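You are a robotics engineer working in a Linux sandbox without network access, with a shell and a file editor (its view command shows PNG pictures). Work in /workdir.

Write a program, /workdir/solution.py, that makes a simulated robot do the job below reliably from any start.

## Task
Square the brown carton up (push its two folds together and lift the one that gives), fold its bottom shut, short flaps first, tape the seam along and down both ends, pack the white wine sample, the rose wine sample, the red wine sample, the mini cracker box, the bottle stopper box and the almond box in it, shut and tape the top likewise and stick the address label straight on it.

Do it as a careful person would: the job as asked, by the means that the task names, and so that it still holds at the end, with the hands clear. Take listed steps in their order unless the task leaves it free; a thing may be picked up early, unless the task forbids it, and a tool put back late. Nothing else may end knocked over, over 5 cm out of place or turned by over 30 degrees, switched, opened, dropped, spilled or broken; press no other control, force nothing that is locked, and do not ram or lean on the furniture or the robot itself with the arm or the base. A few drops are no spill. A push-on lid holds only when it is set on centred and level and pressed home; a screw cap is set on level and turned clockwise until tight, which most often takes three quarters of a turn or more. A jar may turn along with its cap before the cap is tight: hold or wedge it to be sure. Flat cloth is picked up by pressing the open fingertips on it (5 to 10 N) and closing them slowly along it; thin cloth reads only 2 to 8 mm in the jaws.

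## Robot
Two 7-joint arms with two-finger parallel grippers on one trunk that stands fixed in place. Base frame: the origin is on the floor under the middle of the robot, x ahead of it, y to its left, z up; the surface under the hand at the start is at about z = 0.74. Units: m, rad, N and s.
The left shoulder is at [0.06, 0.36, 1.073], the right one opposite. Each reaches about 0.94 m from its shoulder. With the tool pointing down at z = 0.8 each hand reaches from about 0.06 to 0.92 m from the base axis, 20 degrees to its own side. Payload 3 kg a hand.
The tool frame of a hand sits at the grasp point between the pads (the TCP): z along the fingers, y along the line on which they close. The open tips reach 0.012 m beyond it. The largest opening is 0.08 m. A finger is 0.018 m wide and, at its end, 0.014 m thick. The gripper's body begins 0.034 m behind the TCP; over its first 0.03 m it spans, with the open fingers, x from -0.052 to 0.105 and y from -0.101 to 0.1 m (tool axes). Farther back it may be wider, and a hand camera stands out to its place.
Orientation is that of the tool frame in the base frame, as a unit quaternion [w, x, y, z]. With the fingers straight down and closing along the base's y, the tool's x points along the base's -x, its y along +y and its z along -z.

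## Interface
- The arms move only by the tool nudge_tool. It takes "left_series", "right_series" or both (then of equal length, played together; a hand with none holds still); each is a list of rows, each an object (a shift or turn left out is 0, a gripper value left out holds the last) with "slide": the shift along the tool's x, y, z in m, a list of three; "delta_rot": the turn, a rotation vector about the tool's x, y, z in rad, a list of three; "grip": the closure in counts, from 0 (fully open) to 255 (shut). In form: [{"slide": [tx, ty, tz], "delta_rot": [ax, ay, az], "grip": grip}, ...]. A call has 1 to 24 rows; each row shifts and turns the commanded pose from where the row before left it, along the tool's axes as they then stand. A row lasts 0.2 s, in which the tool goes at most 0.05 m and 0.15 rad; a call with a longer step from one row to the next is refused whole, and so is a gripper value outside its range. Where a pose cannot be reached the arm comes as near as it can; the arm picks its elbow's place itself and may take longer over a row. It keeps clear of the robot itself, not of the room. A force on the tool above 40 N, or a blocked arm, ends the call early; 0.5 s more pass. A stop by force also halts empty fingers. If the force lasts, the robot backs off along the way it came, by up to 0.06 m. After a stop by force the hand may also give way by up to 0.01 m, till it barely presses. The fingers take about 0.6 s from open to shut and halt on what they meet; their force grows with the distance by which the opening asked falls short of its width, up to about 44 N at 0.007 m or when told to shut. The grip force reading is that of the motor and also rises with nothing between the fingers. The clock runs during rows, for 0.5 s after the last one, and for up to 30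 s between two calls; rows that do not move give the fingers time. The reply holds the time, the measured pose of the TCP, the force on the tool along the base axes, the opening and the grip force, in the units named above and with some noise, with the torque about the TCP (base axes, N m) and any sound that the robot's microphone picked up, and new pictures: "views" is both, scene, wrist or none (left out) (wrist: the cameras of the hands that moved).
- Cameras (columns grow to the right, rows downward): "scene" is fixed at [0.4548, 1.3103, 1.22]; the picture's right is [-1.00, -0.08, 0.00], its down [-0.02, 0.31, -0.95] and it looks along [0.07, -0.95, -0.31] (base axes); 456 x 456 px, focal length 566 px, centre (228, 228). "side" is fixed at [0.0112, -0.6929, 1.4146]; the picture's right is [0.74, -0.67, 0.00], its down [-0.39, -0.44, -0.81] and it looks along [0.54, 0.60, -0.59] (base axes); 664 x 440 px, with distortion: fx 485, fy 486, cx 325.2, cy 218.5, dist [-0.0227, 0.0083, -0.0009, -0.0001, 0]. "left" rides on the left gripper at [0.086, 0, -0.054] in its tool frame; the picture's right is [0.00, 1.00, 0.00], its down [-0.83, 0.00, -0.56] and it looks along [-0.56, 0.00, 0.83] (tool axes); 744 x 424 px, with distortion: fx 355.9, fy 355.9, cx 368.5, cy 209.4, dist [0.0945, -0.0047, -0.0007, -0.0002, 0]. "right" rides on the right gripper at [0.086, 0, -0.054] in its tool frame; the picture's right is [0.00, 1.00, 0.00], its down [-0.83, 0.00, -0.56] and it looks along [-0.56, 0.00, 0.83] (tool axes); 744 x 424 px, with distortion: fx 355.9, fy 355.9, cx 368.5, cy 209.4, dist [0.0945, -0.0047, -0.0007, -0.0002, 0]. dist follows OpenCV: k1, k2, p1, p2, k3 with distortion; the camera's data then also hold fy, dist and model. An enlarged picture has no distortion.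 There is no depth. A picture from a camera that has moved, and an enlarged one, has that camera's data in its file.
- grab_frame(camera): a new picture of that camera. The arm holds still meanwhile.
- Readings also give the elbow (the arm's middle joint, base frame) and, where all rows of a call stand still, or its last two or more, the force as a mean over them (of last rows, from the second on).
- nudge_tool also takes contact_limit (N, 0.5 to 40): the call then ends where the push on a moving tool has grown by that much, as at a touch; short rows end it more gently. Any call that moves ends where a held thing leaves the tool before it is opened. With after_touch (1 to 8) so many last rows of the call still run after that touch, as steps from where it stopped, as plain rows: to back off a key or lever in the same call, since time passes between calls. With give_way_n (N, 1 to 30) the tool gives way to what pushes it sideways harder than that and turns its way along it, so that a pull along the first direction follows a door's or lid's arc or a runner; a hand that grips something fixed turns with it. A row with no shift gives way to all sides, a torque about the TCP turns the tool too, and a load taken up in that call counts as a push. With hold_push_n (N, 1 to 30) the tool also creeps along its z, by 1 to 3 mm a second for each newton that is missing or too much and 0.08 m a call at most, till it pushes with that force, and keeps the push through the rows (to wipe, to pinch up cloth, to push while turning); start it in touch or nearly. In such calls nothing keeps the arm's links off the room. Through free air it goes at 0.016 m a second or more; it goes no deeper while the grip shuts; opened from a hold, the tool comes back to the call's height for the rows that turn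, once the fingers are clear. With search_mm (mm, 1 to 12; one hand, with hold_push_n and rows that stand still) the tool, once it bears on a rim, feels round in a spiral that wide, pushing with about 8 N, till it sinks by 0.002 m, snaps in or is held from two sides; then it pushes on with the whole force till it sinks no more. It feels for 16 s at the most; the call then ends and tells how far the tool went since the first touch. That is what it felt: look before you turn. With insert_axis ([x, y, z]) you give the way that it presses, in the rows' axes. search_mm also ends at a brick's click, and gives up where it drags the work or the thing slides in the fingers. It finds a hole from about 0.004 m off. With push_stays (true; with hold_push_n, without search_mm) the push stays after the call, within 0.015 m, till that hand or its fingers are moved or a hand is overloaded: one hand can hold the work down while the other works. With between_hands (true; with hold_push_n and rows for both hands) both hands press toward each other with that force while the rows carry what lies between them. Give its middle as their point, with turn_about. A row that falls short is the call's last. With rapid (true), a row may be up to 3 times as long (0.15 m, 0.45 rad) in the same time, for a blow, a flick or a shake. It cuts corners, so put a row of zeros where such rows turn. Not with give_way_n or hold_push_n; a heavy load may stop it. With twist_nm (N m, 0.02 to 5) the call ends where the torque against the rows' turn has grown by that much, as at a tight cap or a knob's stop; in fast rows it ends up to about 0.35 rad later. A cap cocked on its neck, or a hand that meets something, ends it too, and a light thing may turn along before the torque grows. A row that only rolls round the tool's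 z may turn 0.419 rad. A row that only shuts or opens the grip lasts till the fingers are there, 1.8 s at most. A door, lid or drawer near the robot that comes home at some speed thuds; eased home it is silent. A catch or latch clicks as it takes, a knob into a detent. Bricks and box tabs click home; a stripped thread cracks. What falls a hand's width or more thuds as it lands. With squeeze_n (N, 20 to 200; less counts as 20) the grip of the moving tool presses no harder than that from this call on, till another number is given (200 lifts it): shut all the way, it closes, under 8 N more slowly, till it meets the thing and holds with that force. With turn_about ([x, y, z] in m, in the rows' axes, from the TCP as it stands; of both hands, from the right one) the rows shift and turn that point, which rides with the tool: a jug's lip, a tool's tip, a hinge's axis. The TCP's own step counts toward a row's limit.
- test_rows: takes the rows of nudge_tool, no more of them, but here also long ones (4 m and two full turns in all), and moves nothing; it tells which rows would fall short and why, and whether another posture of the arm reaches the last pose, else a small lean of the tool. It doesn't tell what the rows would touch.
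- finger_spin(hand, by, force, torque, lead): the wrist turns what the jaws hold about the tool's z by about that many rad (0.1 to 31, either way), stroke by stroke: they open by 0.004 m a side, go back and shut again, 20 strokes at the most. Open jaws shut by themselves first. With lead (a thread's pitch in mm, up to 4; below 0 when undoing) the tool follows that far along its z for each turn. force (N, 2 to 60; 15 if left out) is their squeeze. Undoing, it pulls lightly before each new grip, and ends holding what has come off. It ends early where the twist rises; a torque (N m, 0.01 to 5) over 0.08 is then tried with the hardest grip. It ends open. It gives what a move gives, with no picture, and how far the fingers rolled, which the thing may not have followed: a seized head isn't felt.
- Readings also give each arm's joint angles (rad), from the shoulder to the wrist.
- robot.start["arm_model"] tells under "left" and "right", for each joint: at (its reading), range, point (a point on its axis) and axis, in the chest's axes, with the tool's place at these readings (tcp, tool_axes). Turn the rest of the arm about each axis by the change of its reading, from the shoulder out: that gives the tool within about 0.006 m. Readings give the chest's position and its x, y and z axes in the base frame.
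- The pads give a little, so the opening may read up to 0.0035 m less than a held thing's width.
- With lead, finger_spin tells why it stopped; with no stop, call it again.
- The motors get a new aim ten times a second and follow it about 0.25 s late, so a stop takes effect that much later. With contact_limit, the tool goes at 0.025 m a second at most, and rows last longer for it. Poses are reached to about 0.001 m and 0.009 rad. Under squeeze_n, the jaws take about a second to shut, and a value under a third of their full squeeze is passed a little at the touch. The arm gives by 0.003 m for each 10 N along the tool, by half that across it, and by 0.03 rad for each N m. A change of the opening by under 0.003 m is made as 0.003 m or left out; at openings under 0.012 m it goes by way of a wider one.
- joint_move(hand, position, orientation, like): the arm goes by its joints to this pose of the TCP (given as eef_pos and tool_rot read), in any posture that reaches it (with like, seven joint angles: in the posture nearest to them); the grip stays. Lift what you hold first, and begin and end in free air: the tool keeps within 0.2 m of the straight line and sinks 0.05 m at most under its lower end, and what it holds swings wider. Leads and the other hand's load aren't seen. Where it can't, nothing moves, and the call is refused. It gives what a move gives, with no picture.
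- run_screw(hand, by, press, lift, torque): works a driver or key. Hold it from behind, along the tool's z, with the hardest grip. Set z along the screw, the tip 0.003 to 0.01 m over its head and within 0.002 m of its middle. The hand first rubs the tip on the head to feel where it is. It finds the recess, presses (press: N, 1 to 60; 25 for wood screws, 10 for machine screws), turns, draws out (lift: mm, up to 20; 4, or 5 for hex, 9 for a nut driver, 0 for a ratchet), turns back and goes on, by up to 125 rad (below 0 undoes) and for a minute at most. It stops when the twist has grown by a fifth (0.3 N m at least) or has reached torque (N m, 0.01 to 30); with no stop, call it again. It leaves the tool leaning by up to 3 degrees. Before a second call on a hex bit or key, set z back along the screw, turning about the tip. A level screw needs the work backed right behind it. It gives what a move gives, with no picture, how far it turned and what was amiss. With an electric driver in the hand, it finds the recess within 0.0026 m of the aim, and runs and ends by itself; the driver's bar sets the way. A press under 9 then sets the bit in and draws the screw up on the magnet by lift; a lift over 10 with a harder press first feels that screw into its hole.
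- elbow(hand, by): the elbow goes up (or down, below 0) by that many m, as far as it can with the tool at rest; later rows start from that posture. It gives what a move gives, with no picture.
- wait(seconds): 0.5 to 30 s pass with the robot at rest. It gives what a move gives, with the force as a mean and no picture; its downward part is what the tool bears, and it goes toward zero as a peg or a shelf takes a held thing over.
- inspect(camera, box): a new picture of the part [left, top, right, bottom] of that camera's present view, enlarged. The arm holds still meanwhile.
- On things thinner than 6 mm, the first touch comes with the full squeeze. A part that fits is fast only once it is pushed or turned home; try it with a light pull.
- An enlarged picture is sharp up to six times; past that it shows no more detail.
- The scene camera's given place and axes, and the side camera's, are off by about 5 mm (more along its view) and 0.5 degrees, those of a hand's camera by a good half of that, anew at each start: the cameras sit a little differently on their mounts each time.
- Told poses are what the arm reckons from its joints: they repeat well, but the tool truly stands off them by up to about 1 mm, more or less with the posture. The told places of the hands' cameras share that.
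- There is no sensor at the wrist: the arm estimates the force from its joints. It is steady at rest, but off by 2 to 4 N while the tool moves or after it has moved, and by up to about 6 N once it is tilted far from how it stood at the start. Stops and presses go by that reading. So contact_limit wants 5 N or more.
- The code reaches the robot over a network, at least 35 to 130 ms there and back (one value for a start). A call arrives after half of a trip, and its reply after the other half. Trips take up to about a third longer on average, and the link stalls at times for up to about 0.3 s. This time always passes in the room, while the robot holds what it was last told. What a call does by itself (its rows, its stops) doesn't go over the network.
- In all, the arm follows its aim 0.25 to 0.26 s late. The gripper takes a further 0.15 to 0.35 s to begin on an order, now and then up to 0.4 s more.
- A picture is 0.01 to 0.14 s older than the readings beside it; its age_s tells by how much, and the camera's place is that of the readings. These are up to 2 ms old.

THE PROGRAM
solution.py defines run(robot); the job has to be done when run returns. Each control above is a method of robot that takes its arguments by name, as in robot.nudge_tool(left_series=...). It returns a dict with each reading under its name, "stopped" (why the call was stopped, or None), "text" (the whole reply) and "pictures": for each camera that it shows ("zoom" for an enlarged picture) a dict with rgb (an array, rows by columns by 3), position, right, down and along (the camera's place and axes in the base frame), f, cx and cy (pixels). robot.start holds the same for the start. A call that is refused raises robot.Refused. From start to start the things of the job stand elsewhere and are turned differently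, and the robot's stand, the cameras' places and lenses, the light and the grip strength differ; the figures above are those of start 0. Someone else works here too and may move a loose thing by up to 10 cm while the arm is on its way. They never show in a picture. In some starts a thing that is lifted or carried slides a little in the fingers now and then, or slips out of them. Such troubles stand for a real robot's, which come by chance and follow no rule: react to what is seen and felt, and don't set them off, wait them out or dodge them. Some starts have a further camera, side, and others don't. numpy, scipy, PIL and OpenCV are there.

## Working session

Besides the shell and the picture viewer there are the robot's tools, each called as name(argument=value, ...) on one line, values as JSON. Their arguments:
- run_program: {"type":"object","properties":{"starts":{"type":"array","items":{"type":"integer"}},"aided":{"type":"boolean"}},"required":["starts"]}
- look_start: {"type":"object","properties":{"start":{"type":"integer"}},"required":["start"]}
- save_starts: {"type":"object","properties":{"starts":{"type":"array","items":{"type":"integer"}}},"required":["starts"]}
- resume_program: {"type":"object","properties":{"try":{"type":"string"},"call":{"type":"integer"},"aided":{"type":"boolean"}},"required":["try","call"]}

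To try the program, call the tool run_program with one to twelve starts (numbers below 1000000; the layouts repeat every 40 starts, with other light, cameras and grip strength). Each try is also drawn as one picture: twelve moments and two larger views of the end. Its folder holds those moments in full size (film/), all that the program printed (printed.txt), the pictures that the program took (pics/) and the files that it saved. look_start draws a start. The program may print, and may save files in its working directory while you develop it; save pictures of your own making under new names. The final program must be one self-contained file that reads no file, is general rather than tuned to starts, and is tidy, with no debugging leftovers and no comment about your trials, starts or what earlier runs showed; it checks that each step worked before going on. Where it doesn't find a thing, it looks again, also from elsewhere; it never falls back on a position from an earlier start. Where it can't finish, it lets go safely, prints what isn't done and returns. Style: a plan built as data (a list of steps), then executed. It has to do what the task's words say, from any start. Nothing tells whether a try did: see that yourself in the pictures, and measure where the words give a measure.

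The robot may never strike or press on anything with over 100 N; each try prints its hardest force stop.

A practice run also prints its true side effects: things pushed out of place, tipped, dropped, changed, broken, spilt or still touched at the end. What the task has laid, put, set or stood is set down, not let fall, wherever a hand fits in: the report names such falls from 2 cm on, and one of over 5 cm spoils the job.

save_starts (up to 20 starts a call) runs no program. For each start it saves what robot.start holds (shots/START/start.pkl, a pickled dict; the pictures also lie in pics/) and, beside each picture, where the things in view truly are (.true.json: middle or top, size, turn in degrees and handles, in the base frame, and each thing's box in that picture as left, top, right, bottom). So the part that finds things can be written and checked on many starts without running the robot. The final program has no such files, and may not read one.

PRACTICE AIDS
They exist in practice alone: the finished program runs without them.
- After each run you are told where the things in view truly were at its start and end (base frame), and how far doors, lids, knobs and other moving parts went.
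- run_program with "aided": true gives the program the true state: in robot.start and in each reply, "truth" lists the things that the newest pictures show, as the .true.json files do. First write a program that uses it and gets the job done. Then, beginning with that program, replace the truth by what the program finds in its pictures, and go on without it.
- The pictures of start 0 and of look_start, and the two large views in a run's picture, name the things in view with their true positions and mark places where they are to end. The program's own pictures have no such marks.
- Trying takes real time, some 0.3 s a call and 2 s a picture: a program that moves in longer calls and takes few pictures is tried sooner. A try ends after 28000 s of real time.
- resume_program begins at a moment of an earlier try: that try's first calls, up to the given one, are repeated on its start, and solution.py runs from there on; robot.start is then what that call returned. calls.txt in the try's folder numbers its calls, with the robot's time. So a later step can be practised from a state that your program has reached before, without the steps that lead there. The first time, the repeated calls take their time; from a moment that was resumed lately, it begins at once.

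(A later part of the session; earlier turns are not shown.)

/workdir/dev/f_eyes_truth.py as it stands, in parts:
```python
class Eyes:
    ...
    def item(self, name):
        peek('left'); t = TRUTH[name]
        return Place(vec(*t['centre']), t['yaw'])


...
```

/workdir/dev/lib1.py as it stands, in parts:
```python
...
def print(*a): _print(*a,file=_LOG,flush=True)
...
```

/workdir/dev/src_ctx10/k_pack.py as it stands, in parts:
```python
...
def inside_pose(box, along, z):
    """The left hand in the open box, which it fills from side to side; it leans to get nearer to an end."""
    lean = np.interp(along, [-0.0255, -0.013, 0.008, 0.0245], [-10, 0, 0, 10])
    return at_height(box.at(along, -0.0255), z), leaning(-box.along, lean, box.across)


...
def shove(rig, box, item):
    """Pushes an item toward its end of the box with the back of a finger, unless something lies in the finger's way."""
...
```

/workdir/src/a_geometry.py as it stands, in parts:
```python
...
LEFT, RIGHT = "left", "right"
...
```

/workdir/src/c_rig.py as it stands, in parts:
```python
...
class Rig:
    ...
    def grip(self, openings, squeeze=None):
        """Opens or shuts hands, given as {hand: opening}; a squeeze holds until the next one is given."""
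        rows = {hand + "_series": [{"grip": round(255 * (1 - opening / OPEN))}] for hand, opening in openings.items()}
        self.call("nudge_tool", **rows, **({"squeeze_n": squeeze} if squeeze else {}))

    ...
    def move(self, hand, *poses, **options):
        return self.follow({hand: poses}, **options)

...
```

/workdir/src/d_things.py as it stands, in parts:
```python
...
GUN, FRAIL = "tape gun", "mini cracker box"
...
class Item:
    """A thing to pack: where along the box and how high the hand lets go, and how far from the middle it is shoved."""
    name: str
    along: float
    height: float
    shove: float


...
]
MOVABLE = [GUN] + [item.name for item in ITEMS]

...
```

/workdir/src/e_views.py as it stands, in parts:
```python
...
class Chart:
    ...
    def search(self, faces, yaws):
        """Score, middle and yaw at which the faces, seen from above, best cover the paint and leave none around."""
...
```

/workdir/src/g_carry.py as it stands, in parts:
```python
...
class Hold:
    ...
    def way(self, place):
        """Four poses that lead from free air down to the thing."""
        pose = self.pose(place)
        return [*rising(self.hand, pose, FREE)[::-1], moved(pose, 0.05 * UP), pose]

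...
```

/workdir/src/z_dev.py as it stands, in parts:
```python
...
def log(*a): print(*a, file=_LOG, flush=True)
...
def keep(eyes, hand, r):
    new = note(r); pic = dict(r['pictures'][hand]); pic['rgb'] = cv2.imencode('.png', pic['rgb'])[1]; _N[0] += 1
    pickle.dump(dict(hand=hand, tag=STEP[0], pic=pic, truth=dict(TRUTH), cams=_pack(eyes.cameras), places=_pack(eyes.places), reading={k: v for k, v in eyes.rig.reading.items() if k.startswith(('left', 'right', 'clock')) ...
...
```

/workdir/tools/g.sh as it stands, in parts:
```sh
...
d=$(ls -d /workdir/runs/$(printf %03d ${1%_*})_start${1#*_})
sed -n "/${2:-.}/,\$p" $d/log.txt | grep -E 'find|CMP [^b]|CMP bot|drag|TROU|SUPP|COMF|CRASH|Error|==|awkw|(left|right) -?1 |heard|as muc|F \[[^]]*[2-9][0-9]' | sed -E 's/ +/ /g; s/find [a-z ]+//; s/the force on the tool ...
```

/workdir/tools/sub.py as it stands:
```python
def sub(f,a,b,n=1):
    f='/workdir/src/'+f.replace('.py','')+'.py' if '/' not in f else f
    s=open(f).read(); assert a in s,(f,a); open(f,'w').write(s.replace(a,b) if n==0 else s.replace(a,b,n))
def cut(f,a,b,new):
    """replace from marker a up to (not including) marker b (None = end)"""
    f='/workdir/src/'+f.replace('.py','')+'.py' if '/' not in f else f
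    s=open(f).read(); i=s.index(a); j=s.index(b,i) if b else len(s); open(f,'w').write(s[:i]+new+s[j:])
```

```bash
cd /workdir; cat > tools/sum.sh <<'E'
#!/bin/sh
# sum.sh RUN [starts]: short report of each start
r=$1; shift; python3 - $r "$@" <<'P'
import sys,glob,re
for d in sorted(glob.glob('/workdir/runs/%03d_start*'%int(sys.argv[1]))):
    if sys.argv[2:] and d.split('start')[-1] not in sys.argv[2:]: continue
    out=[]; t=0
    for l in open(d+'/log.txt'):
        if m:=re.match(r'[ .]([\d.]+) [lr] ',l): t=float(m[1])
        if l[0]=='.': continue
        if m:=re.match(r' +handle ([-\d.]+)',l):
            if abs(float(m[1])+16)>4.5: out.append('h'+m[1])
        elif m:=re.match(r' +lag ([\d.]+)',l): out.append('L%.0f'%float(m[1]))
        elif re.match(r' [\d.]+ r .*snap',l): out.append('snap')
        elif m:=re.match(r' +tape (-?1) \[(.*)\] \[(.*)\]',l): out.append('T'+'/'.join(''.join('#' if int(x)>6 else '.' for x in g.split()) for g in (m[2],m[3])).replace('#'*12+'/','ok/').replace('#'*10,'ok')[:22])
        elif l.startswith('TROUBLE'): out.append('\n  !%.0f %s @%s'%(t,re.sub(r'stopped in row \d+ |; the comm.*|\(the read.*','',l[8:].split(' @')[0])[:70],','.join(x.split(':')[0] for x in l.split(' @')[-1].split() if not re.match('move|follow|<',x))))
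        elif re.search('SUPPR|SLID|GAVE|CRASH|DONE|MANY|LABEL|REFUSED|alm [-0-9]|NOTE',l): out.append(re.sub(' +',' ',l.strip())[:150 if 'alm' in l else 60])
        elif re.match(' +drag ',l): out.append('drag')
    s=' '.join(out).split('\n'); keep=[x for i,x in enumerate(s) if i==0 or re.sub(r'\d','',x)!=re.sub(r'\d','',s[i-1])]
    print('===',d.split('start')[-1],'\n'.join(x[:420] for x in keep[:9]))
P
E
sh tools/sum.sh 75 3 4 9 62 12; cat src/k_pack.py
```

```text
=== 12 
  !145 (left hand): the held thing left the tool @make_room,clear_items,put_at,carry 
  !524 (right hand): the held thing left the tool @tape_seam,draw_tape,roll_tape 
  !556 the tape gun cannot be got at @tape_seam,put_gun_away 
  !652 the tape gun cannot be got at @tape_seam,put_gun_away GAVE UP
=== 3 L3 L3 snap Tok/ok##... Tok/............... L3 L3 snap Tok/ok##... Tok/............... L2 L1 snap h-22.5 Tok/ok#.... Tok/............... L17 L16 L15 L14 L12 h-22.3 snap h-22.3 L4 h-24.3 
  !693 the seam is not taped @tape_seam Tok/ok##... Tok/............... L4 L2 snap Tok/ok#.... Tok/###............ L4 L3 snap Tok/ok##... Tok/ok#.... IN whi 97,-23,25 y0 t0 | ros -97,-23,25 y0 t0 | red 61,-22,25 y0 t0 | min -58,-22,24 y0 t0 | bot 3,-21,20 y0 t0 | alm 1,-21,51 y0 t0 L3 L3 snap Tok/ok##### Tok/........####### L4 L4 snap Tok/ok##### Tok/........####### L2 L3 snap Tok/ok##### Tok/........####### 
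  !1747 (right hand): the held thing left the tool @tape_seam,draw_tape,carry Tok/ok##### Tok/........####### L5 L4 snap Tok/ok##### Tok/........####### L2 L3 snap Tok/ok##### Tok/........####### L4 L3 snap Tok/ok##### Tok/........####### L3 L3 snap 
  !2224 the seam is not taped @tape_seam Tok/ok##### Tok/........####### L4 L2 snap Tok/ok##### Tok/........####### L4 L3 snap Tok/ok##### Tok/###.....####### snap L3 L3 snap h-21.8 Tok/ok##### Tok/###.....####### 
  !2612 (right hand): the held thing left the tool @tape_seam,draw_tape,carry SUPPRESSED the tape gun is not to be seen clear_hands locate Tok/ok##### Tok/###.....####### 
  !2775 the tape gun is not to be seen @tape_seam,draw_tape,take,locate Tok/ok##### Tok/###.....####### 
  !3286 the tape gun is not to be seen @tape_seam,draw_tape,take,locate GAVE UP
=== 4 L4 L4 snap Tok/ok##... Tok/ok##... IN whi 97,-22,25 y0 t0 | ros -97,-24,25 y0 t0 | red 61,-21,25 y0 t0 | min -58,-22,24 y0 t0 | bot 0,-22,20 y0 t0 | alm 0,-22,51 y0 t0 L4 L4 snap Tok/ok##### Tok/ok##### LABEL [ 7. -44. 2.] yaw 0.4 tilt 0 DONE
=== 62 L2 L3 snap Tok/ok#.... Tok/ok##... IN whi 98,-20,25 y0 t0 | ros -98,-22,25 y0 t0 | red 62,-22,25 y0 t0 | min -59,-20,24 y0 t0 | bot 2,-22,20 y0 t0 | alm 0,-22,51 y0 t0 L1 L4 snap Tok/ok##### Tok/ok##### LABEL [ 2. -43. 3.] yaw 1.6 tilt 4 DONE
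=== 9 L3 L4 snap h-21.8 
  !439 (right hand): the held thing left the tool @tape_seam,put_at,carry Tok/ok#.... Tok/ok#.... IN whi 96,-21,25 y0 t0 | ros -67,-22,25 y0 t0 | red 60,-20,25 y0 t0 | min -27,-21,19 y0 t81 | bot 22,-20,22 y2 t82 | alm -2,-20,49 y0 t8 h-23.3 L10 L9 L6 h-25.3 h-25.0 L4 snap h-25.8 
  !1002 (right hand): the held thing left the tool @tape_seam,put_at,carry SUPPRESSED the tape gun is not to be seen clear_hands locate Tok/ok##### Tok/ok##### LABEL [ -5. -43. 2.] yaw 0.1 tilt 0 DONE


# ---------------------------------------------------------------- shifting the box and turning it over

def wall_pose(hand, middle, across, roll, press):
    """An open hand with its fingertips on a long wall, at one side of a point in the box, rolled with the box."""
    outward = SIDE[hand] * across
    rotation = turn(across, roll) @ leaning(outward, 80, UP)
    return middle + outward * (WIDTH / 2 + 0.004 - press) - TIP * rotation[:, 2], rotation


def wall_poses(stops, press):
    return {hand: [wall_pose(hand, *stop, press) for stop in stops] for hand in HANDS}


def quarter_turns(box, spot):
    """Two quarter turns, each a list of (grip point, across, roll): onto the box's end, and on onto its bottom."""
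    def stops(first, last, across, roll):
        return [(first, box.across, roll), (at_height(first, 0.99), box.across, roll),
                (at_height((first + last) / 2, 0.99), unit(box.across + across), roll + 45),
                (at_height(last, 0.99), across, roll + 90), (last, across, roll + 90)]

    level = TABLE + LENGTH / 2 + 0.062
    return (stops(box.at(-0.06, 0, -0.04), at_height(box.at(0.055), level), box.across, -30),
            stops(at_height(box.at(0.009), level), at_height(spot.at(0.06), UPRIGHT - 0.015), spot.across, -90))


def turning_stage(box):
    first, second = quarter_turns(box, box)
    swept = carried(block_balls((-0.17, -0.09, -0.17), (0.17, 0.09, -0.15)), (box.middle, box.axes))
    return Stage([(hand, OPEN, way + wall_poses(second[-1:], -0.03)[hand])
                  for hand, way in wall_poses(first + second, 0).items()], [swept])


def come_to_walls(rig, stops):
    rig.grip({LEFT: OPEN, RIGHT: OPEN})
    for hand, way in wall_poses(stops, -0.03).items():
        rig.swing(hand, moved(way[0], (FREE - way[0][0][2]) * UP + 0.05 * SIDE[hand] * stops[0][1]), *way)


def leave_walls(rig, box):
    rig.follow({hand: [moved(rig.aim[hand], 0.04 * SIDE[hand] * box.across + 0.25 * UP)] for hand in HANDS})


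def centre_box(job):
    """Slides the box back to its spot between both hands, if it has strayed."""
    rig, box, spot = job.rig, job.box, job.spot
    if np.linalg.norm((box.middle - spot.middle)[:2]) < 0.025 and abs(box.yaw - spot.yaw) < 7:
        return
    folds = job.eyes.box(HANDS, *FOLD_STATES)
    stops = [(at_height(place.at(0.06), box.middle[2] - 0.012), place.across, 0) for place in (job.box, spot)]
    come_to_walls(rig, stops)
    rig.follow(wall_poses(stops[:1], -0.03))
    rig.follow(wall_poses(stops, 0.003), pace=0.004, swing=0.03, pressing=True)
    rig.follow(wall_poses(stops[1:], -0.03), pace=0.006)
    leave_walls(rig, spot)
    job.eyes.places["carton"] = box_at(spot.middle, spot.yaw, box.middle[2])
    job.eyes.box(HANDS, folds)


def turn_over(job):
    rig = job.rig
    if job.box.middle[2] == BOTTOM_UP:
        first, second = quarter_turns(job.box, job.spot)
        come_to_walls(rig, second if job.on_end else first + second)
        for stops in (first, second)[job.on_end:]:
            middle, across, roll = stops[-1]
            rig.follow(wall_poses(stops[:1], -0.03))
            rig.follow(wall_poses(stops[:1], 0.004), pace=0.004, pressing=True)
            rig.follow(wall_poses(stops[1:-1] + [(middle + 0.012 * UP, across, roll)], 0.004),
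                       pace=0.02, swing=0.1, gently=True, pressing=True)
            rig.follow(wall_poses([(middle - 0.002 * UP, across, roll)], 0.004), pace=0.002, pressing=True)
            job.on_end = not job.on_end
            rig.follow(wall_poses(stops[-1:], -0.03), pace=0.006)
        job.eyes.places["carton"] = box_at(job.spot.middle, job.spot.yaw, UPRIGHT)
        leave_walls(rig, job.spot)
    job.eyes.box(HANDS, STANDING)


# ---------------------------------------------------------------- packing

def inside_pose(box, along, z):
    """The left hand in the open box, which it fills from side to side; it leans to get nearer to an end."""
    lean = np.interp(along, [-0.0255, -0.013, 0.008, 0.0245], [-10, 0, 0, 10])
    return at_height(box.at(along, -0.0255), z), leaning(-box.along, lean, box.across)


def packing_goal(box):
    return inside_pose(box, 0, 0.82)


def shove(rig, box, item):
    """Pushes an item toward its end of the box with the back of a finger, unless something lies in the finger's way."""
    side = np.sign(item.along)
    rig.grip({LEFT: 0})
    rig.move(LEFT, inside_pose(box, -0.016 * side, 0.805), pace=0.02)
    if rig.move(LEFT, inside_pose(box, -0.016 * side, 0.787), inside_pose(box, 0, 0.779), pace=0.003, touch=8):
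        return
    rig.grip({LEFT: 2 * (item.shove - 0.022)})
    rocking = (0.008, -0.008, 0.004) if item is ITEMS[1] else (0.008,)
    rig.move(LEFT, *(inside_pose(box, along * side, 0.779) for along in rocking), pace=0.004)
    rig.shift(LEFT, 0.03 * UP - 0.004 * side * box.along, pace=0.01)


def put_in(job, item):
    rig, eyes = job.rig, job.eyes
    eyes.box([RIGHT], STANDING)
    box, width = job.box, rig.width(LEFT)
    carry(job, *job.held[1].onward(eyes.places[item.name], packing_goal(box)))
    rig.move(LEFT, inside_pose(box, 0, 0.88), gently=True, pace=0.02)
    if not rig.move(LEFT, inside_pose(box, item.along, item.height + 0.015), pace=0.004, touch=8):
        rig.move(LEFT, inside_pose(box, item.along, item.height), pace=0.002, touch=6)
    low = rig.aim[LEFT][0][2] < item.height + 0.012
    rig.grip({LEFT: width + 0.012})
    job.held = None
    rig.shift(LEFT, 0.025 * UP, pace=0.01)
    if item.shove and low:
        shove(rig, box, item)
    rig.move(LEFT, inside_pose(box, 0, 0.88), inside_pose(box, 0, 1.04), pace=0.03)


def is_packed(job, item):
    over = inside_pose(job.box, 0, 1.04)
    if sum(apart(job.rig.aim[LEFT], over)) > 0.05:
        job.rig.swing(LEFT, over)
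    return job.eyes.in_box(job.eyes.view(LEFT), item.name)


def pack(job, item):
    centre_box(job)
    try:
        for _ in range(3):
            job.eyes.come_to_watch(job.box, RIGHT)
            fallen_in = covered(job.eyes.places[item.name].middle, job.box, -0.015)
            if fallen_in or take(job, item.name, PACKING_HOLDS, packing_goal(job.box)):
                break
            clear_items(job, busy_room(box_work(job)), [item.name])
        else:
            raise Trouble(f"the {item.name} cannot be got at")
    except Unseen as unseen:
        print(f"{unseen} on the table; looking into the box")
    if job.held:
        put_in(job, item)
    if not is_packed(job, item):
        raise Trouble(f"the {item.name} is not in the box")
    del job.eyes.places[item.name]
    packed(item)  # dev
```

```bash
cd /workdir; sed -n '/== pack1/,/== pack4/p' runs/075_start29/log.txt | grep -v 'find\| jm \|box \[' | grep -v ' r \[' | awk '/== pack2/{s=1} /== pack3/{s=0} !s' | sed -E 's/ +/ /g; s/row .*changed by.*/TOUCH/' | cut -c1-110
```

```text
== pack1 588 03:29
 rose wine sample left -1 0.005 0 0 0.011
.590.5 l [0.55 0.177 1.061] e [0 0 1] 0.00 F [-2 0 0] w0.080 
.592.2 l [0.55 0.177 1.06 ] e [0 0 0] 0.00 F [-2 0 0] w0.060 
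.596.5 l [0.381 0.558 0.934] e [ 0 -1 0] 0.00 F [0 0 2] w0.060 
.597.9 l [0.38 0.559 0.823] e [-1 1 0] 0.00 F [-2 2 2] w0.060 
. unmoved 1.00 160 0.001
 CMP rose wine sample [0.376 0.556] 11 err [1 0] 0.4 
.600.0 l [0.381 0.557 0.803] e [0 0 0] 0.00 F [-1 1 3] w0.060 
.602.1 l [0.381 0.557 0.773] e [0 0 0] 0.00 F [-1 0 1] w0.060 
.604.1 l [0.381 0.557 0.773] e [0 0 0] 0.01 F [0 0 2] w0.035 
 carton [ 0.5671 0.2043 -0.1021 -0.0528 0.335 2.8657 -0.472 3.5477] 168 0.98 [0. 0.]
.609.6 l [0.474 0.368 0.989] e [0 0 0] 0.01 F [-1 1 0] w0.035 
.613.5 l [0.567 0.179 0.99 ] e [0 0 0] 0.00 F [-1 1 2] w0.035 
.616.0 l [0.567 0.178 0.88 ] e [0 0 0] 0.01 F [-1 0 3] w0.035 
.620.8 l [0.541 0.178 0.801] e [ 0 -1 1] 0.00 F [0 1 2] w0.035 
.622.9 l [0.542 0.179 0.786] e [0 0 1] 0.00 F [-1 0 3] w0.035 
.624.3 l [0.542 0.178 0.786] e [0 0 1] 0.00 F [-1 0 4] w0.047 
.625.5 l [0.542 0.178 0.811] e [0 0 1] 0.00 F [0 1 0] w0.047 
.628.0 l [0.542 0.178 0.811] e [0 0 0] 0.00 F [0 1 0] w0.000 
.629.2 l [0.583 0.179 0.804] e [ 0 0 -1] 0.01 F [-2 1 2] w0.000 
.632.1 l [0.568 0.179 0.78 ] e [1 0 0] 0.01 F [1 1 4] w0.000 
.633.5 l [0.567 0.179 0.78 ] e [0 0 0] 0.01 F [0 1 3] w0.080 
.635.8 l [0.564 0.179 0.779] e [0 0 0] 0.01 F [0 0 1] w0.080 
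.637.2 l [0.568 0.179 0.81 ] e [0 0 0] 0.00 F [-1 1 0] w0.080 
.639.5 l [0.567 0.18 1.039] e [ 0 1 -1] 0.01 F [0 1 1] w0.080 
 inbox rose wine sample 0.39
 IN whi 79,-21,25 y0 t0 | ros -76,-19,25 y0 t0
== pack3 689 03:32
 mini cracker box left -1 0.005 0 0 0.011
.690.7 l [0.554 0.181 1.061] e [0 0 1] 0.00 F [-1 1 0] w0.042 
.691.8 l [0.554 0.181 1.06 ] e [0 0 0] 0.01 F [-2 1 0] w0.064 
.696.2 l [0.416 0.472 0.933] e [ 0 -1 0] 0.01 F [0 1 3] w0.064 
.697.7 l [0.416 0.473 0.82 ] e [ 1 1 -1] 0.01 F [-1 0 3] w0.064 
. unmoved 0.96 168 0.001
.700.2 l [0.415 0.472 0.802] e [0 0 1] 0.00 F [-1 2 3] w0.064 
.702.3 l [0.415 0.472 0.771] e [0 0 0] 0.01 F [-1 0 3] w0.064 
.703.5 l [0.415 0.472 0.771] e [0 0 0] 0.01 F [-1 0 3] w0.048 
.704.2 l [0.415 0.472 0.771] e [0 0 0] 0.01 F [-1 0 3] w0.048 
.705.2 l [0.415 0.472 0.771] e [0 0 0] 0.01 F [-1 0 3] w0.044 
.706.4 l [0.415 0.472 0.771] e [0 0 0] 0.01 F [-1 0 3] w0.047 
.707.4 l [0.415 0.472 0.771] e [0 0 0] 0.01 F [-1 0 3] w0.042 
.708.6 l [0.415 0.472 0.771] e [0 0 0] 0.01 F [-1 0 2] w0.045 
.709.9 l [0.415 0.472 0.771] e [0 0 0] 0.01 F [-1 0 3] w0.042 
 frail 0.0417 1.8
 carton [ 0.5549 0.2079 -0.977 -0.005 0.4696 1.0793 -0.2644 3.5196] 165 0.98 [0. 0.]
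.715.4 l [0.51 0.278 0.988] e [ 2 -1 -1] 0.01 F [-1 1 1] w0.042 
.718.0 l [0.555 0.184 0.989] e [ 1 1 -1] 0.01 F [-2 1 2] w0.042 
.720.5 l [0.554 0.182 0.881] e [-1 0 1] 0.00 F [0 1 2] w0.042 
.725.2 l [0.53 0.182 0.804] e [ 1 -1 2] 0.00 F [1 0 6] w0.042 
 726.9 l [0.529 0.182 0.797] e [ 0 -1 10] 0.01 F [-1 1 2] w0.042 TOUCH
.727.9 l [0.529 0.182 0.797] e [0 0 0] 0.00 F [-1 1 2] w0.054 
.729.0 l [0.529 0.182 0.822] e [0 0 0] 0.00 F [0 1 1] w0.054 
 730.2 l [0.529 0.182 0.822] e [0 0 0] 0.00 F [0 1 1] w0.029 heard: crack
.731.4 l [0.57 0.182 0.805] e [0 0 0] 0.00 F [-2 2 1] w0.027 
 733.5 l [0.571 0.182 0.792] e [16 0 13] 0.09 F [0 1 4] w0.027 [ 2.25 -1.18 -1.92 2.17 -1.51 1.03 -0.38] TOUCH
.735.9 l [0.555 0.183 1.04 ] e [1 0 0] 0.00 F [-1 1 0] w0.027 
 inbox mini cracker box 0.21
 IN whi 97,-21,25 y0 t0 | ros -63,-20,25 y-1 t0 | red 61,-17,25 y0 t0 | min 0,-19,274 y0 t0
== pack4 736 03:33
```

```bash
cd /workdir; for d in runs/069_* runs/071_* runs/072_* runs/075_*; do echo -n "${d##*start}:"; grep -E '^ +IN whi[^|]*\|[^|]*\|[^|]*$' $d/log.txt | sed -E 's/ y-?[0-9]+ t[0-9]+//g; s/,[-0-9]+,[-0-9]+//g; s/ +IN whi//; s/\| [a-z]+ //g' | tr '\n' ' '; grep -E '^ +IN whi[^|]*$' $d/log.txt | sed -E 's/,.*//; s/ +IN whi /w/' | tr '\n' ';'; done; echo; cat src/f_eyes.py
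```

```text
14:15:26:3:47: 97 -66 61 w81;68:14:15:26:3:47:68: 97 -77 61 w80;12:14: 97 -79 60 w79;15: 98 -77 62 w80;25: 97 -74 62 w80;26: 97 -77 61 w80;27:3:9: 98 -73 62 w80;12:25: 97 -64 62 w80;27: 97 -77 60 w80;29: 97 -63 61 w79;3: 97 -76 61 w81;4: 97 -77 61 w80;62: 98 -69 62 w80;9: 97 -63 61 w80;


# ---------------------------------------------------------------- finding things

# Two rounds of places (x, y, z, yaw, tilt) from which the left hand looks; the right hand mirrors them.
VANTAGES = ([(0.56, 0.2, 1.15, 25, 8), (0.66, 0.42, 1.14, -35, 12), (0.5, 0.58, 1.13, 45, 12), (0.6, 0.33, 1.17, 85, 12)],
            [(0.5, 0.25, 1.22, 0, 15), (0.62, 0.5, 1.1, -60, 5), (0.52, 0.52, 1.2, 20, 20), (0.58, 0.25, 1.12, 60, 20)])


def guess_at(place):
    def faces(values):
        return Place(vec(*values[:2], TABLE), values[2]).outer(place.shape.faces)

    return Guess(place.shape.paint, faces, vec(*place.middle[:2], place.yaw), vec(0.03, 0.03, 10))


def unmoved(view, last, place):
    """Whether a thing was found about where and as it last lay, and the newest view alone bears that out."""
    guess = guess_at(place)
    fit([view], [guess], (0.004,))
    log('.   unmoved %.2f' % guess.match, guess.seen, '%.3f' % math.dist(last.middle, place.middle))  # dev
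    return place.shape is last.shape and math.dist(last.middle, place.middle) < 0.015 and guess.match > 0.4


def tube_faces(values):
    """The lying carton, from the middle and bearing of its upper wall and the angle at which its short walls stand."""
    x, y, yaw, angle = values
    back, top = -0.17 * cos(angle), 0.17 * sin(angle) + 0.004
    ring = np.array([(-0.122, 0, top), (0.122, 0, top), (back + 0.122, 0, 0), (back - 0.122, 0, 0)])
    rims = [corners + 0.136 * side * ACROSS for corners, side in ((ring, 1), (ring, -1), (np.roll(ring, 1, 0), -1), (np.roll(ring, 1, 0), 1))]
    return Place(vec(x, y, TABLE), yaw).outer(np.stack(rims, 1))


def box_faces(hinges, values):
    """The standing box, from its middle, bearing and skew and the folds of its far, left, near and right flaps."""
    x, y, yaw, skew, *folds = values
    along, across = heading(yaw) * (LENGTH / 2 + 0.002), heading(yaw + 90 + skew) * (WIDTH / 2 + 0.002)
    foot = vec(x, y, TABLE) + [along - across, along + across, across - along, -along - across]
    faces = [foot]
    for a, b, fold, lower in zip(foot, np.roll(foot, -1, 0), folds, (0.004, 0, 0.004, 0)):
        hinge = (hinges - TABLE - lower) * UP
        tip = hinge + FLAP * (UP * cos(fold) + heading(bearing(b - a) + 90) * sin(fold))
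        faces += [[a, b, b + hinge, a + hinge], [a + hinge, b + hinge, b + tip, a + tip]]
    return np.array(faces)


def far_hand(box):
    """The hand that has the shorter way to the box's far end."""
    return LEFT if box.at(0.2)[1] > -0.01 else RIGHT


def watch_pose(hand, box):
    """A hand beside and above the box, its camera looking at it."""
    outward = SIDE[hand] * box.across
    return at_height(box.middle + 0.27 * outward, 1.12), leaning(outward, 15, outward)


def slit_darkness(views, blank):
    """How much darker than the card the two slits are that a flat carton shows beside its middle."""
    lines = blank.outer(np.array([[(x, y, 0.012) for y in (-0.12, -0.1, -0.08, -0.06, 0.06, 0.08, 0.1, 0.12)]
                                  for x in np.arange(-0.045, -0.025, 0.001)]))
    seen = [view.colours(lines) for view in views]
    return sum(np.ptp(colours[..., 0], axis=0) @ (clear.min(0) == 1) for colours, clear in seen)


class Eyes:
    """The hands' cameras, and the places where they last saw each thing."""

    def __init__(self, rig):
        self.rig = rig
        self.cameras = {hand: Camera() for hand in HANDS}
        self.vantages = list(VANTAGES)
        self.places = {}

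    def view(self, hand):
        rig, other = self.rig, OTHER[hand]
        reply = rig.robot.grab_frame(camera=hand)
        view = View(self.cameras[hand], reply["pictures"][hand])
        arm = rig.arms[other].balls(rig.joints(other)[None])[0, :7]
        keep(self, hand, reply)  # dev
        view.hide(np.vstack([carried(finger_balls(rig.width(hand)), rig.pose(hand)),
                             hand_balls(rig.width(other), rig.pose(other)), np.insert(arm, 3, 0.07, 1)]))
        return view

    def survey(self):
        """Views of the whole table from both hands, from other places than the last time."""
        rig, views = self.rig, []
        self.vantages.reverse()
        rig.rest(*HANDS)
        rig.grip({LEFT: OPEN, RIGHT: OPEN})
        for x, y, z, yaw, tilt in self.vantages[0]:
            ways = {hand: heading(SIDE[hand] * yaw) for hand in HANDS}
            rig.follow({hand: [(vec(x, SIDE[hand] * y, z), leaning(way, tilt, -way))] for hand, way in ways.items()})
            views += map(self.view, HANDS)
        rig.follow({hand: [REST[hand]] for hand in HANDS})
        return views

    def views_round(self, point):
        """Views of a point of the table from four sides."""
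        rig, hand, views = self.rig, min(HANDS, key=lambda hand: stretch(hand, point)), []

        def pose(side):
            way = heading(bearing(point - SHOULDER[hand]) - side * SIDE[hand])
            out = at_height(point - 0.1 * way - SHOULDER[hand], 0)
            p = SHOULDER[hand] + unit(out) * np.clip(np.linalg.norm(out), 0.38, 0.66)
            return at_height(p, 1.13), leaning(way, 12, -way)

        poses = list(map(pose, (-85, 0, 90, 175)))
        rig.rest(OTHER[hand])
        rig.rise(hand, FREE)
        rig.grip({hand: OPEN})
        rig.swing(hand, *poses)
        for stop in poses:
            rig.move(hand, stop)
            views.append(self.view(hand))
        return views

    def others(self, *names):
        """The places of the things on the table, but for the named ones."""
        return [place for name, place in self.places.items() if name not in ("table", *names)]

    def find(self, views, name, shapes, near=None, apart_from=None):
        """The place of a thing that has one of the shapes, or None; near is a point within 0.15 m of it."""
        others, place, best = apart_from or self.others(name), None, 0.0
        for view in views:
            view.screens = [other for other in others if other.middle[2] > TABLE]
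        for shape in shapes:
            if place and shape is TUMBLED_GUN:
                break
            cell = max(0.004, shape.size.max() / 80)
            chart = Chart(views, shape.paint, TABLE + shape.faces[..., 2].mean() * (name != "leaflet"), cell)
            if "table" in self.places:
                chart.painted *= covered(chart.points, self.places["table"], 0.005)
            if near is not None:
                chart.painted *= np.linalg.norm((chart.points - near)[..., :2], axis=2) < 0.15 + shape.size.max() / 2
            for other in others:
                if other.middle[2] == TABLE:
                    chart.painted *= ~covered(chart.points, other, 0.015 if other.shape.size[2] > 0.05 else 0.004)
            score, middle, yaw = chart.search(shape.faces, shape.yaws)
            guess = guess_at(Place(middle, yaw, shape))
            fit(views, [guess], (3 * cell, 1.5 * cell, cell))
            log('.   find', name, '%.2f %.2f' % (score, guess.match), guess.seen, guess.values)  # dev
            if score > 0.15 and guess.match > shape.match and score + guess.match > max(best, 0.5):
                best, place = score + guess.match + 0.03, Place(vec(*guess.values[:2], TABLE), guess.values[2], shape)
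        if name == "carton" and place:
            return max(place, Place(place.middle, place.yaw - 180, place.shape), key=lambda p: slit_darkness(views, p))
        return place

    def learn(self, views):
        """Finds all things, and from them the table's tones and the cameras' true places. Tells what is missing."""
        middle = block_balls((0.45, -0.55, TABLE), (0.9, 0.55, TABLE), 0.015)[None, :, :3]
        for camera in self.cameras.values():
            seen = np.vstack([colours[clear == 1] for colours, clear in
                              (view.colours(middle) for view in views if view.camera is camera)])
            camera.table += np.median(seen[np.abs(seen - np.median(seen, 0))[:, 1:].max(1) < 0.08], 0)
        self.places = {}
        for name, shapes in SHAPES.items():
            if place := self.find(views, name, shapes[:1]):
                self.places[name] = place
        guesses = list(map(guess_at, self.places.values()))
        fit(views, guesses, (0.008, 0.004, 0.003), self.cameras.values())
        for place, guess in zip(self.places.values(), guesses):
            place.middle, place.yaw = vec(*guess.values[:2], TABLE), wrap(guess.values[2])
        return [name for name in SHAPES if name not in self.places]

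    def locate(self, name, *views):
        """Finds a thing anew: in some views, or else from all round its last place, or else anywhere on the table."""
        shapes, last = SHAPES[name], self.places.get(name)
        place = views and self.find(views, name, shapes, last.middle)
        if last and not (place and (name not in MOVABLE or unmoved(views[-1], last, place))):
            views = self.views_round(last.middle)
            place = self.find(views, name, shapes)
        for apart_from in (None, self.others("carton", *MOVABLE)):
            if not place:
                views = [*views, *self.survey()]
                place = self.find(views, name, shapes, apart_from=apart_from)
        if not place:
            raise Unseen(f"the {name} is not to be seen")
        self.places[name] = place
        compare(name, place)  # dev
        return place

    def come_to_watch(self, box, *hands):
        for hand in hands:
            if sum(apart(self.rig.aim[hand], watch_pose(hand, box))) > 0.15:
                self.rig.swing(hand, watch_pose(hand, box))

    def watch(self, box, *hands):
        self.come_to_watch(box, *hands)
        return list(map(self.view, hands))

    def carton(self, views, faces, starts, spread):
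        """The best fit of the opened carton from some sets of values, looking farther afield while it is poor."""
        shifts = sorted(grid(*[np.linspace(-0.1, 0.1, 7)] * 2), key=np.linalg.norm)
        best = Guess(CARD, faces, None, None)
        for shift in shifts:
            for values in starts:
                guess = Guess(CARD, faces, np.append(values[:2] + shift, values[2:]), spread)
                fit(views, [guess], (0.02, 0.012, 0.006, 0.004))
                best = max(best, guess, key=lambda one: one.match * (one.seen > 30))
            if best.match > 0.75:
                break
        log('    carton', best.values, best.seen, '%.2f' % best.match, shift)  # dev
        if best.match < 0.5:
            raise Trouble("the carton is not as it should be")
        return best.values

    def tube(self, blank):
        """The lying carton's upper wall, and the angle of its short walls."""
        starts = [vec(*blank.at(foot + 0.17 * cos(angle))[:2], blank.yaw, angle)
                  for foot, angle in ((0.005, 80), (-0.01, 55), (-0.05, 25), (-0.085, 4))]
        x, y, yaw, angle = self.carton(self.watch(Place(blank.middle, 0), *HANDS), tube_faces, starts, vec(0.05, 0.05, 15, 20))
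        compare('tube', Place(vec(x, y, angle), yaw))  # dev
        return Place(vec(x, y, TABLE + 0.002 + 0.17 * sin(angle)), yaw), angle

    def box(self, hands, *folds):
        """Finds the standing box anew, from guesses at its flaps' folds (far, left, near, right). Tells the folds."""
        box = self.places["carton"]
        hinges = box.middle[2]
        values = self.carton(self.watch(box, *hands), lambda values: box_faces(hinges, values),
                             [vec(*box.middle[:2], box.yaw, 0, *fold) for fold in folds],
                             vec(0.05, 0.05, 15, 0.2 if hinges == UPRIGHT else 3, 5, 5, 5, 5))
        self.places["carton"] = box_at(values, values[2], hinges)
        compare('box', self.places["carton"])  # dev
        return values[4:]

    def in_box(self, view, name):
        """Whether a view from above shows an item's paint inside the open box."""
        shape = SHAPES[name][0]
        points = self.places["carton"].outer(grid(np.arange(-0.11, 0.11, 0.004), np.arange(-0.075, 0.075, 0.004), -0.06))
        colours, clear = view.colours(points[None])
        share = (likeness(colours, shape.paint) * clear).sum() * 0.004 ** 2 / shape.size[:2].prod()
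        log('    inbox', name, '%.2f' % share)  # dev
        return share > 0.15

    def handle(self):
        """Where the gun's handle ends in the right hand (along the tool's x), and how it is tipped between the pads."""
        (p, rotation), view = self.rig.pose(RIGHT), self.view(RIGHT)
        handle = (block_faces(*HANDLE) - GRIP) @ IN_HAND

        def faces(values):
            return (handle @ (turn(UP, values[4]) @ turn(ACROSS, values[3])).T + values[:3]) @ rotation.T + p

        view.clear[:] = 1
        line = np.arange(-0.003, -0.03, -0.00025)
        colours, clear = view.colours(grid(line, np.linspace(-0.005, 0.005, 11), 0.001).reshape(11, -1, 3) @ rotation.T + p)
        _, red, yellow = colours.mean(0).T
        end = line[np.argmax(np.cumsum(((yellow < 0.53 * red) & (clear.min(0) == 1)) - 0.5))]
        guess = Guess(RED, faces, np.zeros(5), vec(0.02, 0.003, 0.001, 10, 2))
        fit([view], [guess], (0.005, 0.002, 0.001))
        log('    handle %.1f' % (end * 1000), np.round(guess.values * [1000, 1000, 1000, 1, 1], 1), '%.2f' % guess.match, true_seat(p, rotation))  # dev
        return vec(end, guess.values[3])

    def tape(self):
        """Whether tape lies all along the seam and down both ends."""
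        box, far = self.places["carton"], far_hand(self.places["carton"])
        across = (-0.055, -0.047, 0.047, 0.055, -0.01, -0.007, 0.007, 0.01)

        def contrast(view, along, up):
            """How much the hue on both sides of the seam differs from that of the card farther out."""
            hues = view.colours(box.outer(grid(along, across, up)).reshape(len(across), -1, 3))[0][..., 1:]
            return np.linalg.norm([hues[4:6].mean(0), hues[6:].mean(0)] - np.median(hues[:4], 0), axis=2).min(0)

        tops, ends = [], []
        for hand, end in ((far, 1), (OTHER[far], -1)):
            outward = unit(end * box.along + 0.4 * SIDE[hand] * box.across)
            self.rig.swing(hand, (box.at(0.14 * end, 0.09 * SIDE[hand], 0.1), leaning(outward, 10, outward)))
            view = self.view(hand)
            self.rig.swing(hand, watch_pose(hand, box))
            tops.append(contrast(view, np.linspace(-0.11, 0.11, 23), 0.003))
            ends.append(contrast(view, end * CORNER, np.linspace(-0.012, -0.024, 4)))
            log('    tape', end, np.round(tops[-1][::2] * 100).astype(int), np.round(100 * contrast(view, end * CORNER, 0.003 - np.arange(0.01, 0.08, 0.005))).astype(int))  # dev
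        return np.concatenate([np.max(tops, 0), *ends]).min() > 0.07

    def stuck_label(self):
        """The label's place on top of the box, or None."""
        box, label = self.places["carton"], SHAPES["label"][0]
        shape = replace(label, faces=label.faces * (1, 1, 0) + (UPRIGHT + 0.003 - TABLE) * UP)
        place = self.find(self.watch(box, *HANDS), "label", [shape], box.middle, self.others("label", "carton"))
        return place if place and covered(place.middle, box, 0) else None
```

```bash
cd /workdir; cat > /tmp/e1.py <<'E'
exec(open('/workdir/tools/sub.py').read())
cut('d_things','    """A thing to pack: where','MOVABLE =','''    """A thing to pack: where along the box and how high the hand lets go, and the gap that is then cleared beside it."""
    name: str
    along: float
    height: float
    gap: tuple = ()


ITEMS = [
    Item("white wine sample", 0.0245, 0.796, (-0.046, 0.062)),
    Item("rose wine sample", -0.0255, 0.785, (-0.056, 0.052)),
    Item("red wine sample", 0.0245, 0.796, (-0.066, 0.042)),
    Item(FRAIL, -0.0255, 0.787, (-0.038, 0.038)),
    Item("bottle stopper box", 0.002, 0.781),
    Item("almond box", 0.0, 0.795),
]
''')
cut('k_pack','def shove(rig','def put_in','''def shove(rig, box, item):
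    """Clears a gap beside an item with the backs of the fingers, unless something lies in their way."""
    beside, (near, far) = -0.016 * np.sign(item.along), item.gap
    rig.grip({LEFT: 0})
    rig.move(LEFT, inside_pose(box, beside, 0.805), pace=0.02)
    if not rig.move(LEFT, inside_pose(box, beside, 0.787), inside_pose(box, (near + far) / 2, 0.779), pace=0.003, touch=8):
        rig.grip({LEFT: far - near - 0.028})
        rig.grip({LEFT: far - near - 0.036})


''')
sub('k_pack','if item.shove and low:','if item.gap and low:')
E
python3 /tmp/e1.py; cat src/i_flaps.py;  sed -n '/== fold2/,/TROUBLE/p' runs/075_start27/log.txt | grep -v '^\.\|find' | sed -E 's/ +/ /g; s/row .*changed by.*/TOUCH/' | cut -c1-125 | grep -v ' jm ' | head -30
```

```text
# ---------------------------------------------------------------- folding the flaps
# The box's length points away from the robot, its "across" to the robot's left.

STANDING, CREASED, SHUT = (0, 0, 0, 0), (75, 50, 75, 50), (90, 90, 90, 90)
FOLD_STATES = STANDING, (72, 0, 72, 0), (75, 50, 75, 0), (75, 0, 75, 50), CREASED, SHUT


def short_flap_pose(box, hand, angle):
    """An open hand whose inner finger has folded the short flap at its end to an angle."""
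    end, camera = (1 if hand == far_hand(box) else -1), SIDE[far_hand(box)]
    lever = np.interp(angle, [0, 40], [0.06, 0.05])
    inward = lever * sin(angle) - 0.002 * cos(angle) - np.interp(angle, [80, 110], [0.054, 0.042])
    height = lever * cos(angle) + 0.002 * sin(angle) - 0.004 + TIP
    return box.at(end * (LENGTH / 2 - inward), -0.0265 * camera, height), aimed(-UP, camera * box.across)


def edge_pose(box, hand, angle, press, lean=15):
    """An open hand with both fingertips on the edge of the long flap at its side, folded to an angle."""
    outward = SIDE[hand] * box.across
    rotation = leaning(outward, lean, outward)
    edge = box.at(0, SIDE[hand] * (WIDTH / 2 - FLAP * sin(angle)), FLAP * cos(angle) + 0.00175 * sin(angle) - press)
    return edge - TIP * rotation[:, 2], rotation


def folding_stage(box):
    return Stage([(hand, OPEN, [short_flap_pose(box, hand, angle) for angle in (-15, 40, 122)]) for hand in HANDS],
                 [place_balls(box)])


def fold_short_flaps(rig, box):
    """Folds both short flaps well past level and holds them there, so that they stay nearly shut."""
    far = far_hand(box)

    def sweep(first, last):
        rig.follow({hand: [short_flap_pose(box, hand, a) for a in span(first, last, 8)] for hand in HANDS},
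                   pressing=True)

    for hand in (OTHER[far], far):
        ready = short_flap_pose(box, hand, -15)
        above = moved(ready, 0.05 * UP)
        aside = moved(above, 0.08 * UP + 0.15 * SIDE[hand] * box.across - 0.05 * box.along * (hand == far))
        rig.swing(hand, aside, above, ready, short_flap_pose(box, hand, 122))
        rig.move(hand, above, ready)
    sweep(-15, 122)
    rig.wait(5)
    sweep(122, 50)
    rig.follow({hand: [(at_height(rig.aim[hand][0], box.middle[2] + 0.115), rig.aim[hand][1])] for hand in HANDS})


def crease_long_flap(rig, box, hand, first=0.0, midway=None):
    """Folds a long flap flat from the angle at which it stands, and holds it there so that it stays half shut."""
    def pressed(angle):
        return edge_pose(box, hand, angle, 0.0045, np.interp(angle, [0, 35, 60], [15, 30, 15]) if midway else 15)

    rig.move(hand, edge_pose(box, hand, first, -0.05), edge_pose(box, hand, first, -0.012))
    rig.move(hand, pressed(first), pace=0.002, pressing=True)
    rig.move(hand, *map(pressed, span(first, 35, 4)), pressing=True)
    if midway:
        midway()
    rig.move(hand, *map(pressed, span(35, 88, 5)), pressing=True)
    rig.wait(4)
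    rig.move(hand, *(edge_pose(box, hand, a, np.interp(a, [30, 88], [-0.005, 0.002])) for a in span(88, 30, 7)))
    rig.move(hand, moved(rig.aim[hand], 0.06 * UP + 0.1 * SIDE[hand] * box.across), watch_pose(hand, box))


def fold_three_flaps(job):
    """Short flaps first; one hand holds them down till the first long flap is over them."""
    rig, holder = job.rig, far_hand(job.box)
    folder = OTHER[holder]
    fold_short_flaps(rig, job.box)
    rig.shift(folder, 0.3 * SIDE[folder] * job.box.across + 0.08 * UP)
    rig.swing(folder, watch_pose(folder, job.box), *(edge_pose(job.box, folder, angle, 0) for angle in (0, 88)))
    job.eyes.box([folder], (72, 0, 72, 0))
    box = job.box
    hold = box.at(0, 0.05 * SIDE[holder], TIP - 0.004), aimed(-UP, SIDE[holder] * box.across)

    def let_go():
        rig.shift(holder, 0.03 * UP, pace=0.01)
        rig.shift(holder, 0.085 * UP)
        rig.move(holder, watch_pose(holder, box))

    rig.move(holder, moved(hold, 0.11 * UP), moved(hold, 0.05 * UP))
    rig.move(holder, hold, pace=0.005, pressing=True)
    crease_long_flap(rig, box, folder, midway=let_go)


def fold_flaps(job):
    rig, eyes = job.rig, job.eyes
    rig.grip({LEFT: OPEN, RIGHT: OPEN})
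    for _ in range(5):
        folds = dict(zip(HANDS, eyes.box(HANDS, *FOLD_STATES[:-1])[1::2]))
        hand = min(folds, key=folds.get)
        if folds[hand] > 30:
            return
        if max(folds.values()) < 30:
            centre_box(job)
            fold_three_flaps(job)
        else:
            crease_long_flap(rig, job.box, hand, folds[hand] * (folds[hand] > 8))
    raise Trouble("a long flap stands up again")
== fold2 865 03:36
 carton [ 0.6069 0.128 -10.0181 -0.1706 0.4989 0.3448 -0.9182 1.1699] 390 0.89 [0. 0.]
 CMP box [0.607 0.128] -10 err [0 1] -0.3 l-1 r0 f-2 b0 w90 z0.843
 COMFORT left -0.08
 carton [ 0.6062 0.1296 -9.5295 0.1299 72. -2.1212 72. 8.1419] 172 0.84 [0. 0.]
 CMP box [0.606 0.13 ] -10 err [0 3] 0.2 l71 r70 f-2 b0 w90 z0.843
 910.9 r [0.591 0.043 0.942] e [0 1 6] 0.01 F [-2 0 11] w0.080 
 913.3 r [0.599 0.088 0.926] e [0 0 6] 0.01 F [1 1 8] w0.080 
 914.5 r [0.6 0.088 0.926] e [0 1 5] 0.01 F [1 1 8] w0.080 
 915.5 r [0.599 0.088 0.925] e [0 1 5] 0.01 F [2 1 7] w0.080 
 921.0 r [0.606 0.126 0.858] e [ 0 -1 4] 0.01 F [ 1 -4 7] w0.080 
 925.6 r [0.606 0.126 0.858] e [ 0 -1 4] 0.00 F [ 1 -4 8] w0.080 
 carton [ 0.6067 0.1283 -9.6168 -0.0191 79.6324 49.0672 80.2273 51.43 ] 327 0.78 [0. 0.]
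 CMP box [0.607 0.128] -10 err [0 1] 0.1 l87 r87 f-2 b50 w90 z0.843
== tape2 931 03:38
 carton [ 0.6068 0.1285 -9.579 0.0371 79.5247 48.9075 79.0493 51.1145] 327 0.78 [0. 0.]
 CMP box [0.607 0.128] -10 err [0 1] 0.2 l87 r87 f-2 b50 w90 z0.843
 tape gun right -1 0 0 0 0.014
 CMP tape gun [ 0.533 -0.382] 346 err [0 1] 0.1 
 handle -13.5 [10.1 0.1 -0.7 -2.2 0.1] 0.94 [ 0. -1. 1.]
 957.2 l [0.59 0.132 0.886] e [ 3 0 35] 0.10 F [ 0 -2 2] w0.080 [ 0.2 0.36 0.22 2.11 -0.28 0.7 0.48] row 9 (left hand): the f
TROUBLE stopped in row 9 (left hand): the force on the tool passed its limit at 47 N (the readings are from after the @tape_s
```

```bash
cd /workdir; ls runs/075_start27 | grep 'fold2' | tr '\n' ' '; sed -n '/^class View/,/^class Chart/p' src/e_views.py; sed -n '/^def fit/,$p' src/e_views.py | head -0
```

```text
state_fold2.pkl view080_fold2_l.pkl view081_fold2_r.pkl view082_fold2_r.pkl view083_fold2_l.pkl view084_fold2_r.pkl class View:
    """A picture from a hand's camera. Its screens are the places of things that hide what lies behind them."""

    def __init__(self, camera, picture):
        self.camera, self.picture = camera, picture
        self.tones = tones(cv2.GaussianBlur(picture["rgb"], (0, 0), 0.7))
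        self.clear = np.ones(self.tones.shape[:2], np.float32)
        self.screens = []
        self.told = np.column_stack([picture[axis] for axis in ("right", "down", "along")])

    @property
    def position(self):
        return self.picture["position"] + self.told @ self.camera.error[:3]

    @property
    def axes(self):
        return self.told @ cv2.Rodrigues(self.camera.error[3:])[0]

    def pixels(self, points):
        local = (points - self.position) @ self.axes
        x, y = np.moveaxis(np.clip(local[..., :2] / np.maximum(local[..., 2:], 1e-3), -2, 2), -1, 0)
        k1, k2, p1, p2, k3 = self.picture.get("dist", np.zeros(5))
        square = np.minimum(x * x + y * y, 2)
        lens = 1 + square * (k1 + square * (k2 + square * k3))
        u = x * lens + 2 * p1 * x * y + p2 * (square + 2 * x * x)
        v = y * lens + 2 * p2 * x * y + p1 * (square + 2 * y * y)
        f = self.picture["f"]
        return np.stack([self.picture["cx"] + f * u, self.picture["cy"] + self.picture.get("fy", f) * v], -1)

    def colours(self, points):
        """The tones, less the table's, at a table of points, and how clearly each is seen."""
        pixels = self.pixels(points)
        clear = sampled(self.clear, pixels)
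        for place in self.screens:
            clear *= ~behind(points, place, self.position)
        return sampled(self.tones, pixels) - self.camera.table, clear

    def hide(self, balls):
        """Marks what balls cover as not to be looked at."""
        middles, radii = balls[:, :3], balls[:, 3]
        depths = (middles - self.position) @ self.axes[:, 2]
        ranges = np.linalg.norm(middles - self.position, axis=1)
        for pixel, depth, reach, radius in zip(self.pixels(middles), depths, ranges, radii):
            if depth > 0.45 * reach > radius / 2:
                size = self.picture["f"] * (radius + 0.005) * reach / depth ** 2
                cv2.circle(self.clear, np.round(pixel).astype(int).tolist(), round(size), 0, -1)

    def planes(self, faces):
        """For each edge of the faces, the normal of the plane through it and the camera."""
        corners = faces - self.position
        return unit(np.cross(corners, np.roll(corners, -1, 1))).reshape(-1, 3)

    def outline(self, faces):
        """Points on the faces' common outline: their edges, their places from the camera, and the way outward."""
        corners, planes = faces - self.position, self.planes(faces)
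        first, second = corners.reshape(-1, 3), np.roll(corners, -1, 1).reshape(-1, 3)
        counts = np.clip(np.linalg.norm(unit(second) - unit(first), axis=1) / 0.012, 1, 20).astype(int)
        edges = np.repeat(np.arange(len(counts)), counts)
        shares = np.concatenate([(np.arange(count) + 0.5) / count for count in counts])
        points = first[edges] + (second - first)[edges] * shares[:, None]
        outward = planes * -np.sign((planes * np.repeat(corners.mean(1), 4, 0)).sum(1, keepdims=True))
        beside = (unit(points) + 0.001 * outward[edges]) @ outward.T
        free = ~(beside.reshape(len(points), -1, 4) < 0).all(2).any(1)
        return edges[free], points[free], outward[edges[free]]

    def borders(self, faces, paint, reach):
        """Where paint ends near the faces' outline: edges, rays in the camera's axes, and how sharply (0 to 1)."""
        edges, points, outward = self.outline(faces)
        ranges = np.linalg.norm(points, axis=1, keepdims=True)
        offsets = ranges * 0.002 * np.arange(-1, 1.001, 1 / min(45, 7 + round(2500 * reach)))
        offsets *= offsets.shape[1] // 2
        colours, clear = self.colours(self.position + points[:, None] + offsets[..., None] * outward[:, None])
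        drop = correlate1d(likeness(colours, paint), vec(1, 1, 1, 1, 0, -1, -1, -1, -1) / 4)
        contrast = np.linalg.norm(correlate1d(colours, vec(1, 0, -1), 1), axis=2)
        score = np.maximum(drop, 0) * contrast * np.exp(-0.5 * (offsets / reach) ** 2) * (minimum_filter1d(clear, 9) == 1)
        rows, best = np.arange(len(score)), score[:, 1:-1].argmax(1) + 1
        before, peak, after = (score[rows, best + i] for i in (-1, 0, 1))
        nudge = np.clip((after - before) / (4 * peak - 2 * before - 2 * after + 1e-9), -0.5, 0.5)
        found = points + outward * (offsets[rows, best] + 0.002 * ranges[:, 0] * nudge)[:, None]
        sharpness = np.clip(drop[rows, best] * 2, 0, 1) * np.clip(peak / 0.03, 0, 1)
        seen = minimum_filter1d(clear, 13)[:, offsets.shape[1] // 2] == 1
        return edges[seen], found[seen] @ self.axes, sharpness[seen]


@dataclass
class Guess:
    """A thing's faces as they depend on some values, and how far off the values may be.

    After a fit, "seen" counts the points of its outline in the pictures, and "match" is the share that lie on borders.
    """
    paint: tuple
    faces: object
    values: np.ndarray
    spread: np.ndarray
    seen: int = 0
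    match: float = 0.0


def fit(views, guesses, reaches=(0.012, 0.006, 0.003), cameras=()):
    """Moves the guesses, and any cameras on their mounts, till the outlines lie on the borders in the views."""
    slots = [(guess, "values") for guess in guesses] + [(camera, "error") for camera in cameras]
    first = [getattr(*slot) for slot in slots]
    spread = np.concatenate([guess.spread for guess in guesses] + [np.repeat([0.003, 0.005], 3)] * len(cameras))
    cuts = np.cumsum([len(values) for values in first])[:-1]

    def gaps(guess, borders):
        faces = guess.faces(guess.values)
        return np.concatenate([(view.planes(faces)[edges] @ view.axes * rays).sum(1)
                               for view, (edges, rays, _) in zip(views, borders)])

    def misfit(steps, reach):
        for slot, values, change in zip(slots, first, np.split(steps * spread, cuts)):
            setattr(*slot, values + change)
        off = np.concatenate(list(map(gaps, guesses, found))) / (reach / 3)
        return np.append(np.sign(off) * np.sqrt(np.concatenate(weights) * np.log1p(off ** 2)), steps)

    steps = np.zeros(len(spread))
    for reach in reaches:
        found = [[view.borders(guess.faces(guess.values), guess.paint, reach) for view in views] for guess in guesses]
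        weights = [np.concatenate([sharpness for _, _, sharpness in borders]) for borders in found]
        steps = least_squares(misfit, steps, args=(reach,), ftol=1e-3, max_nfev=8).x
        misfit(steps, reach)
    for guess, borders, weight in zip(guesses, found, weights):
        guess.seen = len(weight)
        guess.match = weight @ (np.abs(gaps(guess, borders)) < reaches[-1]) / max(guess.seen, 1)


class Chart:
```

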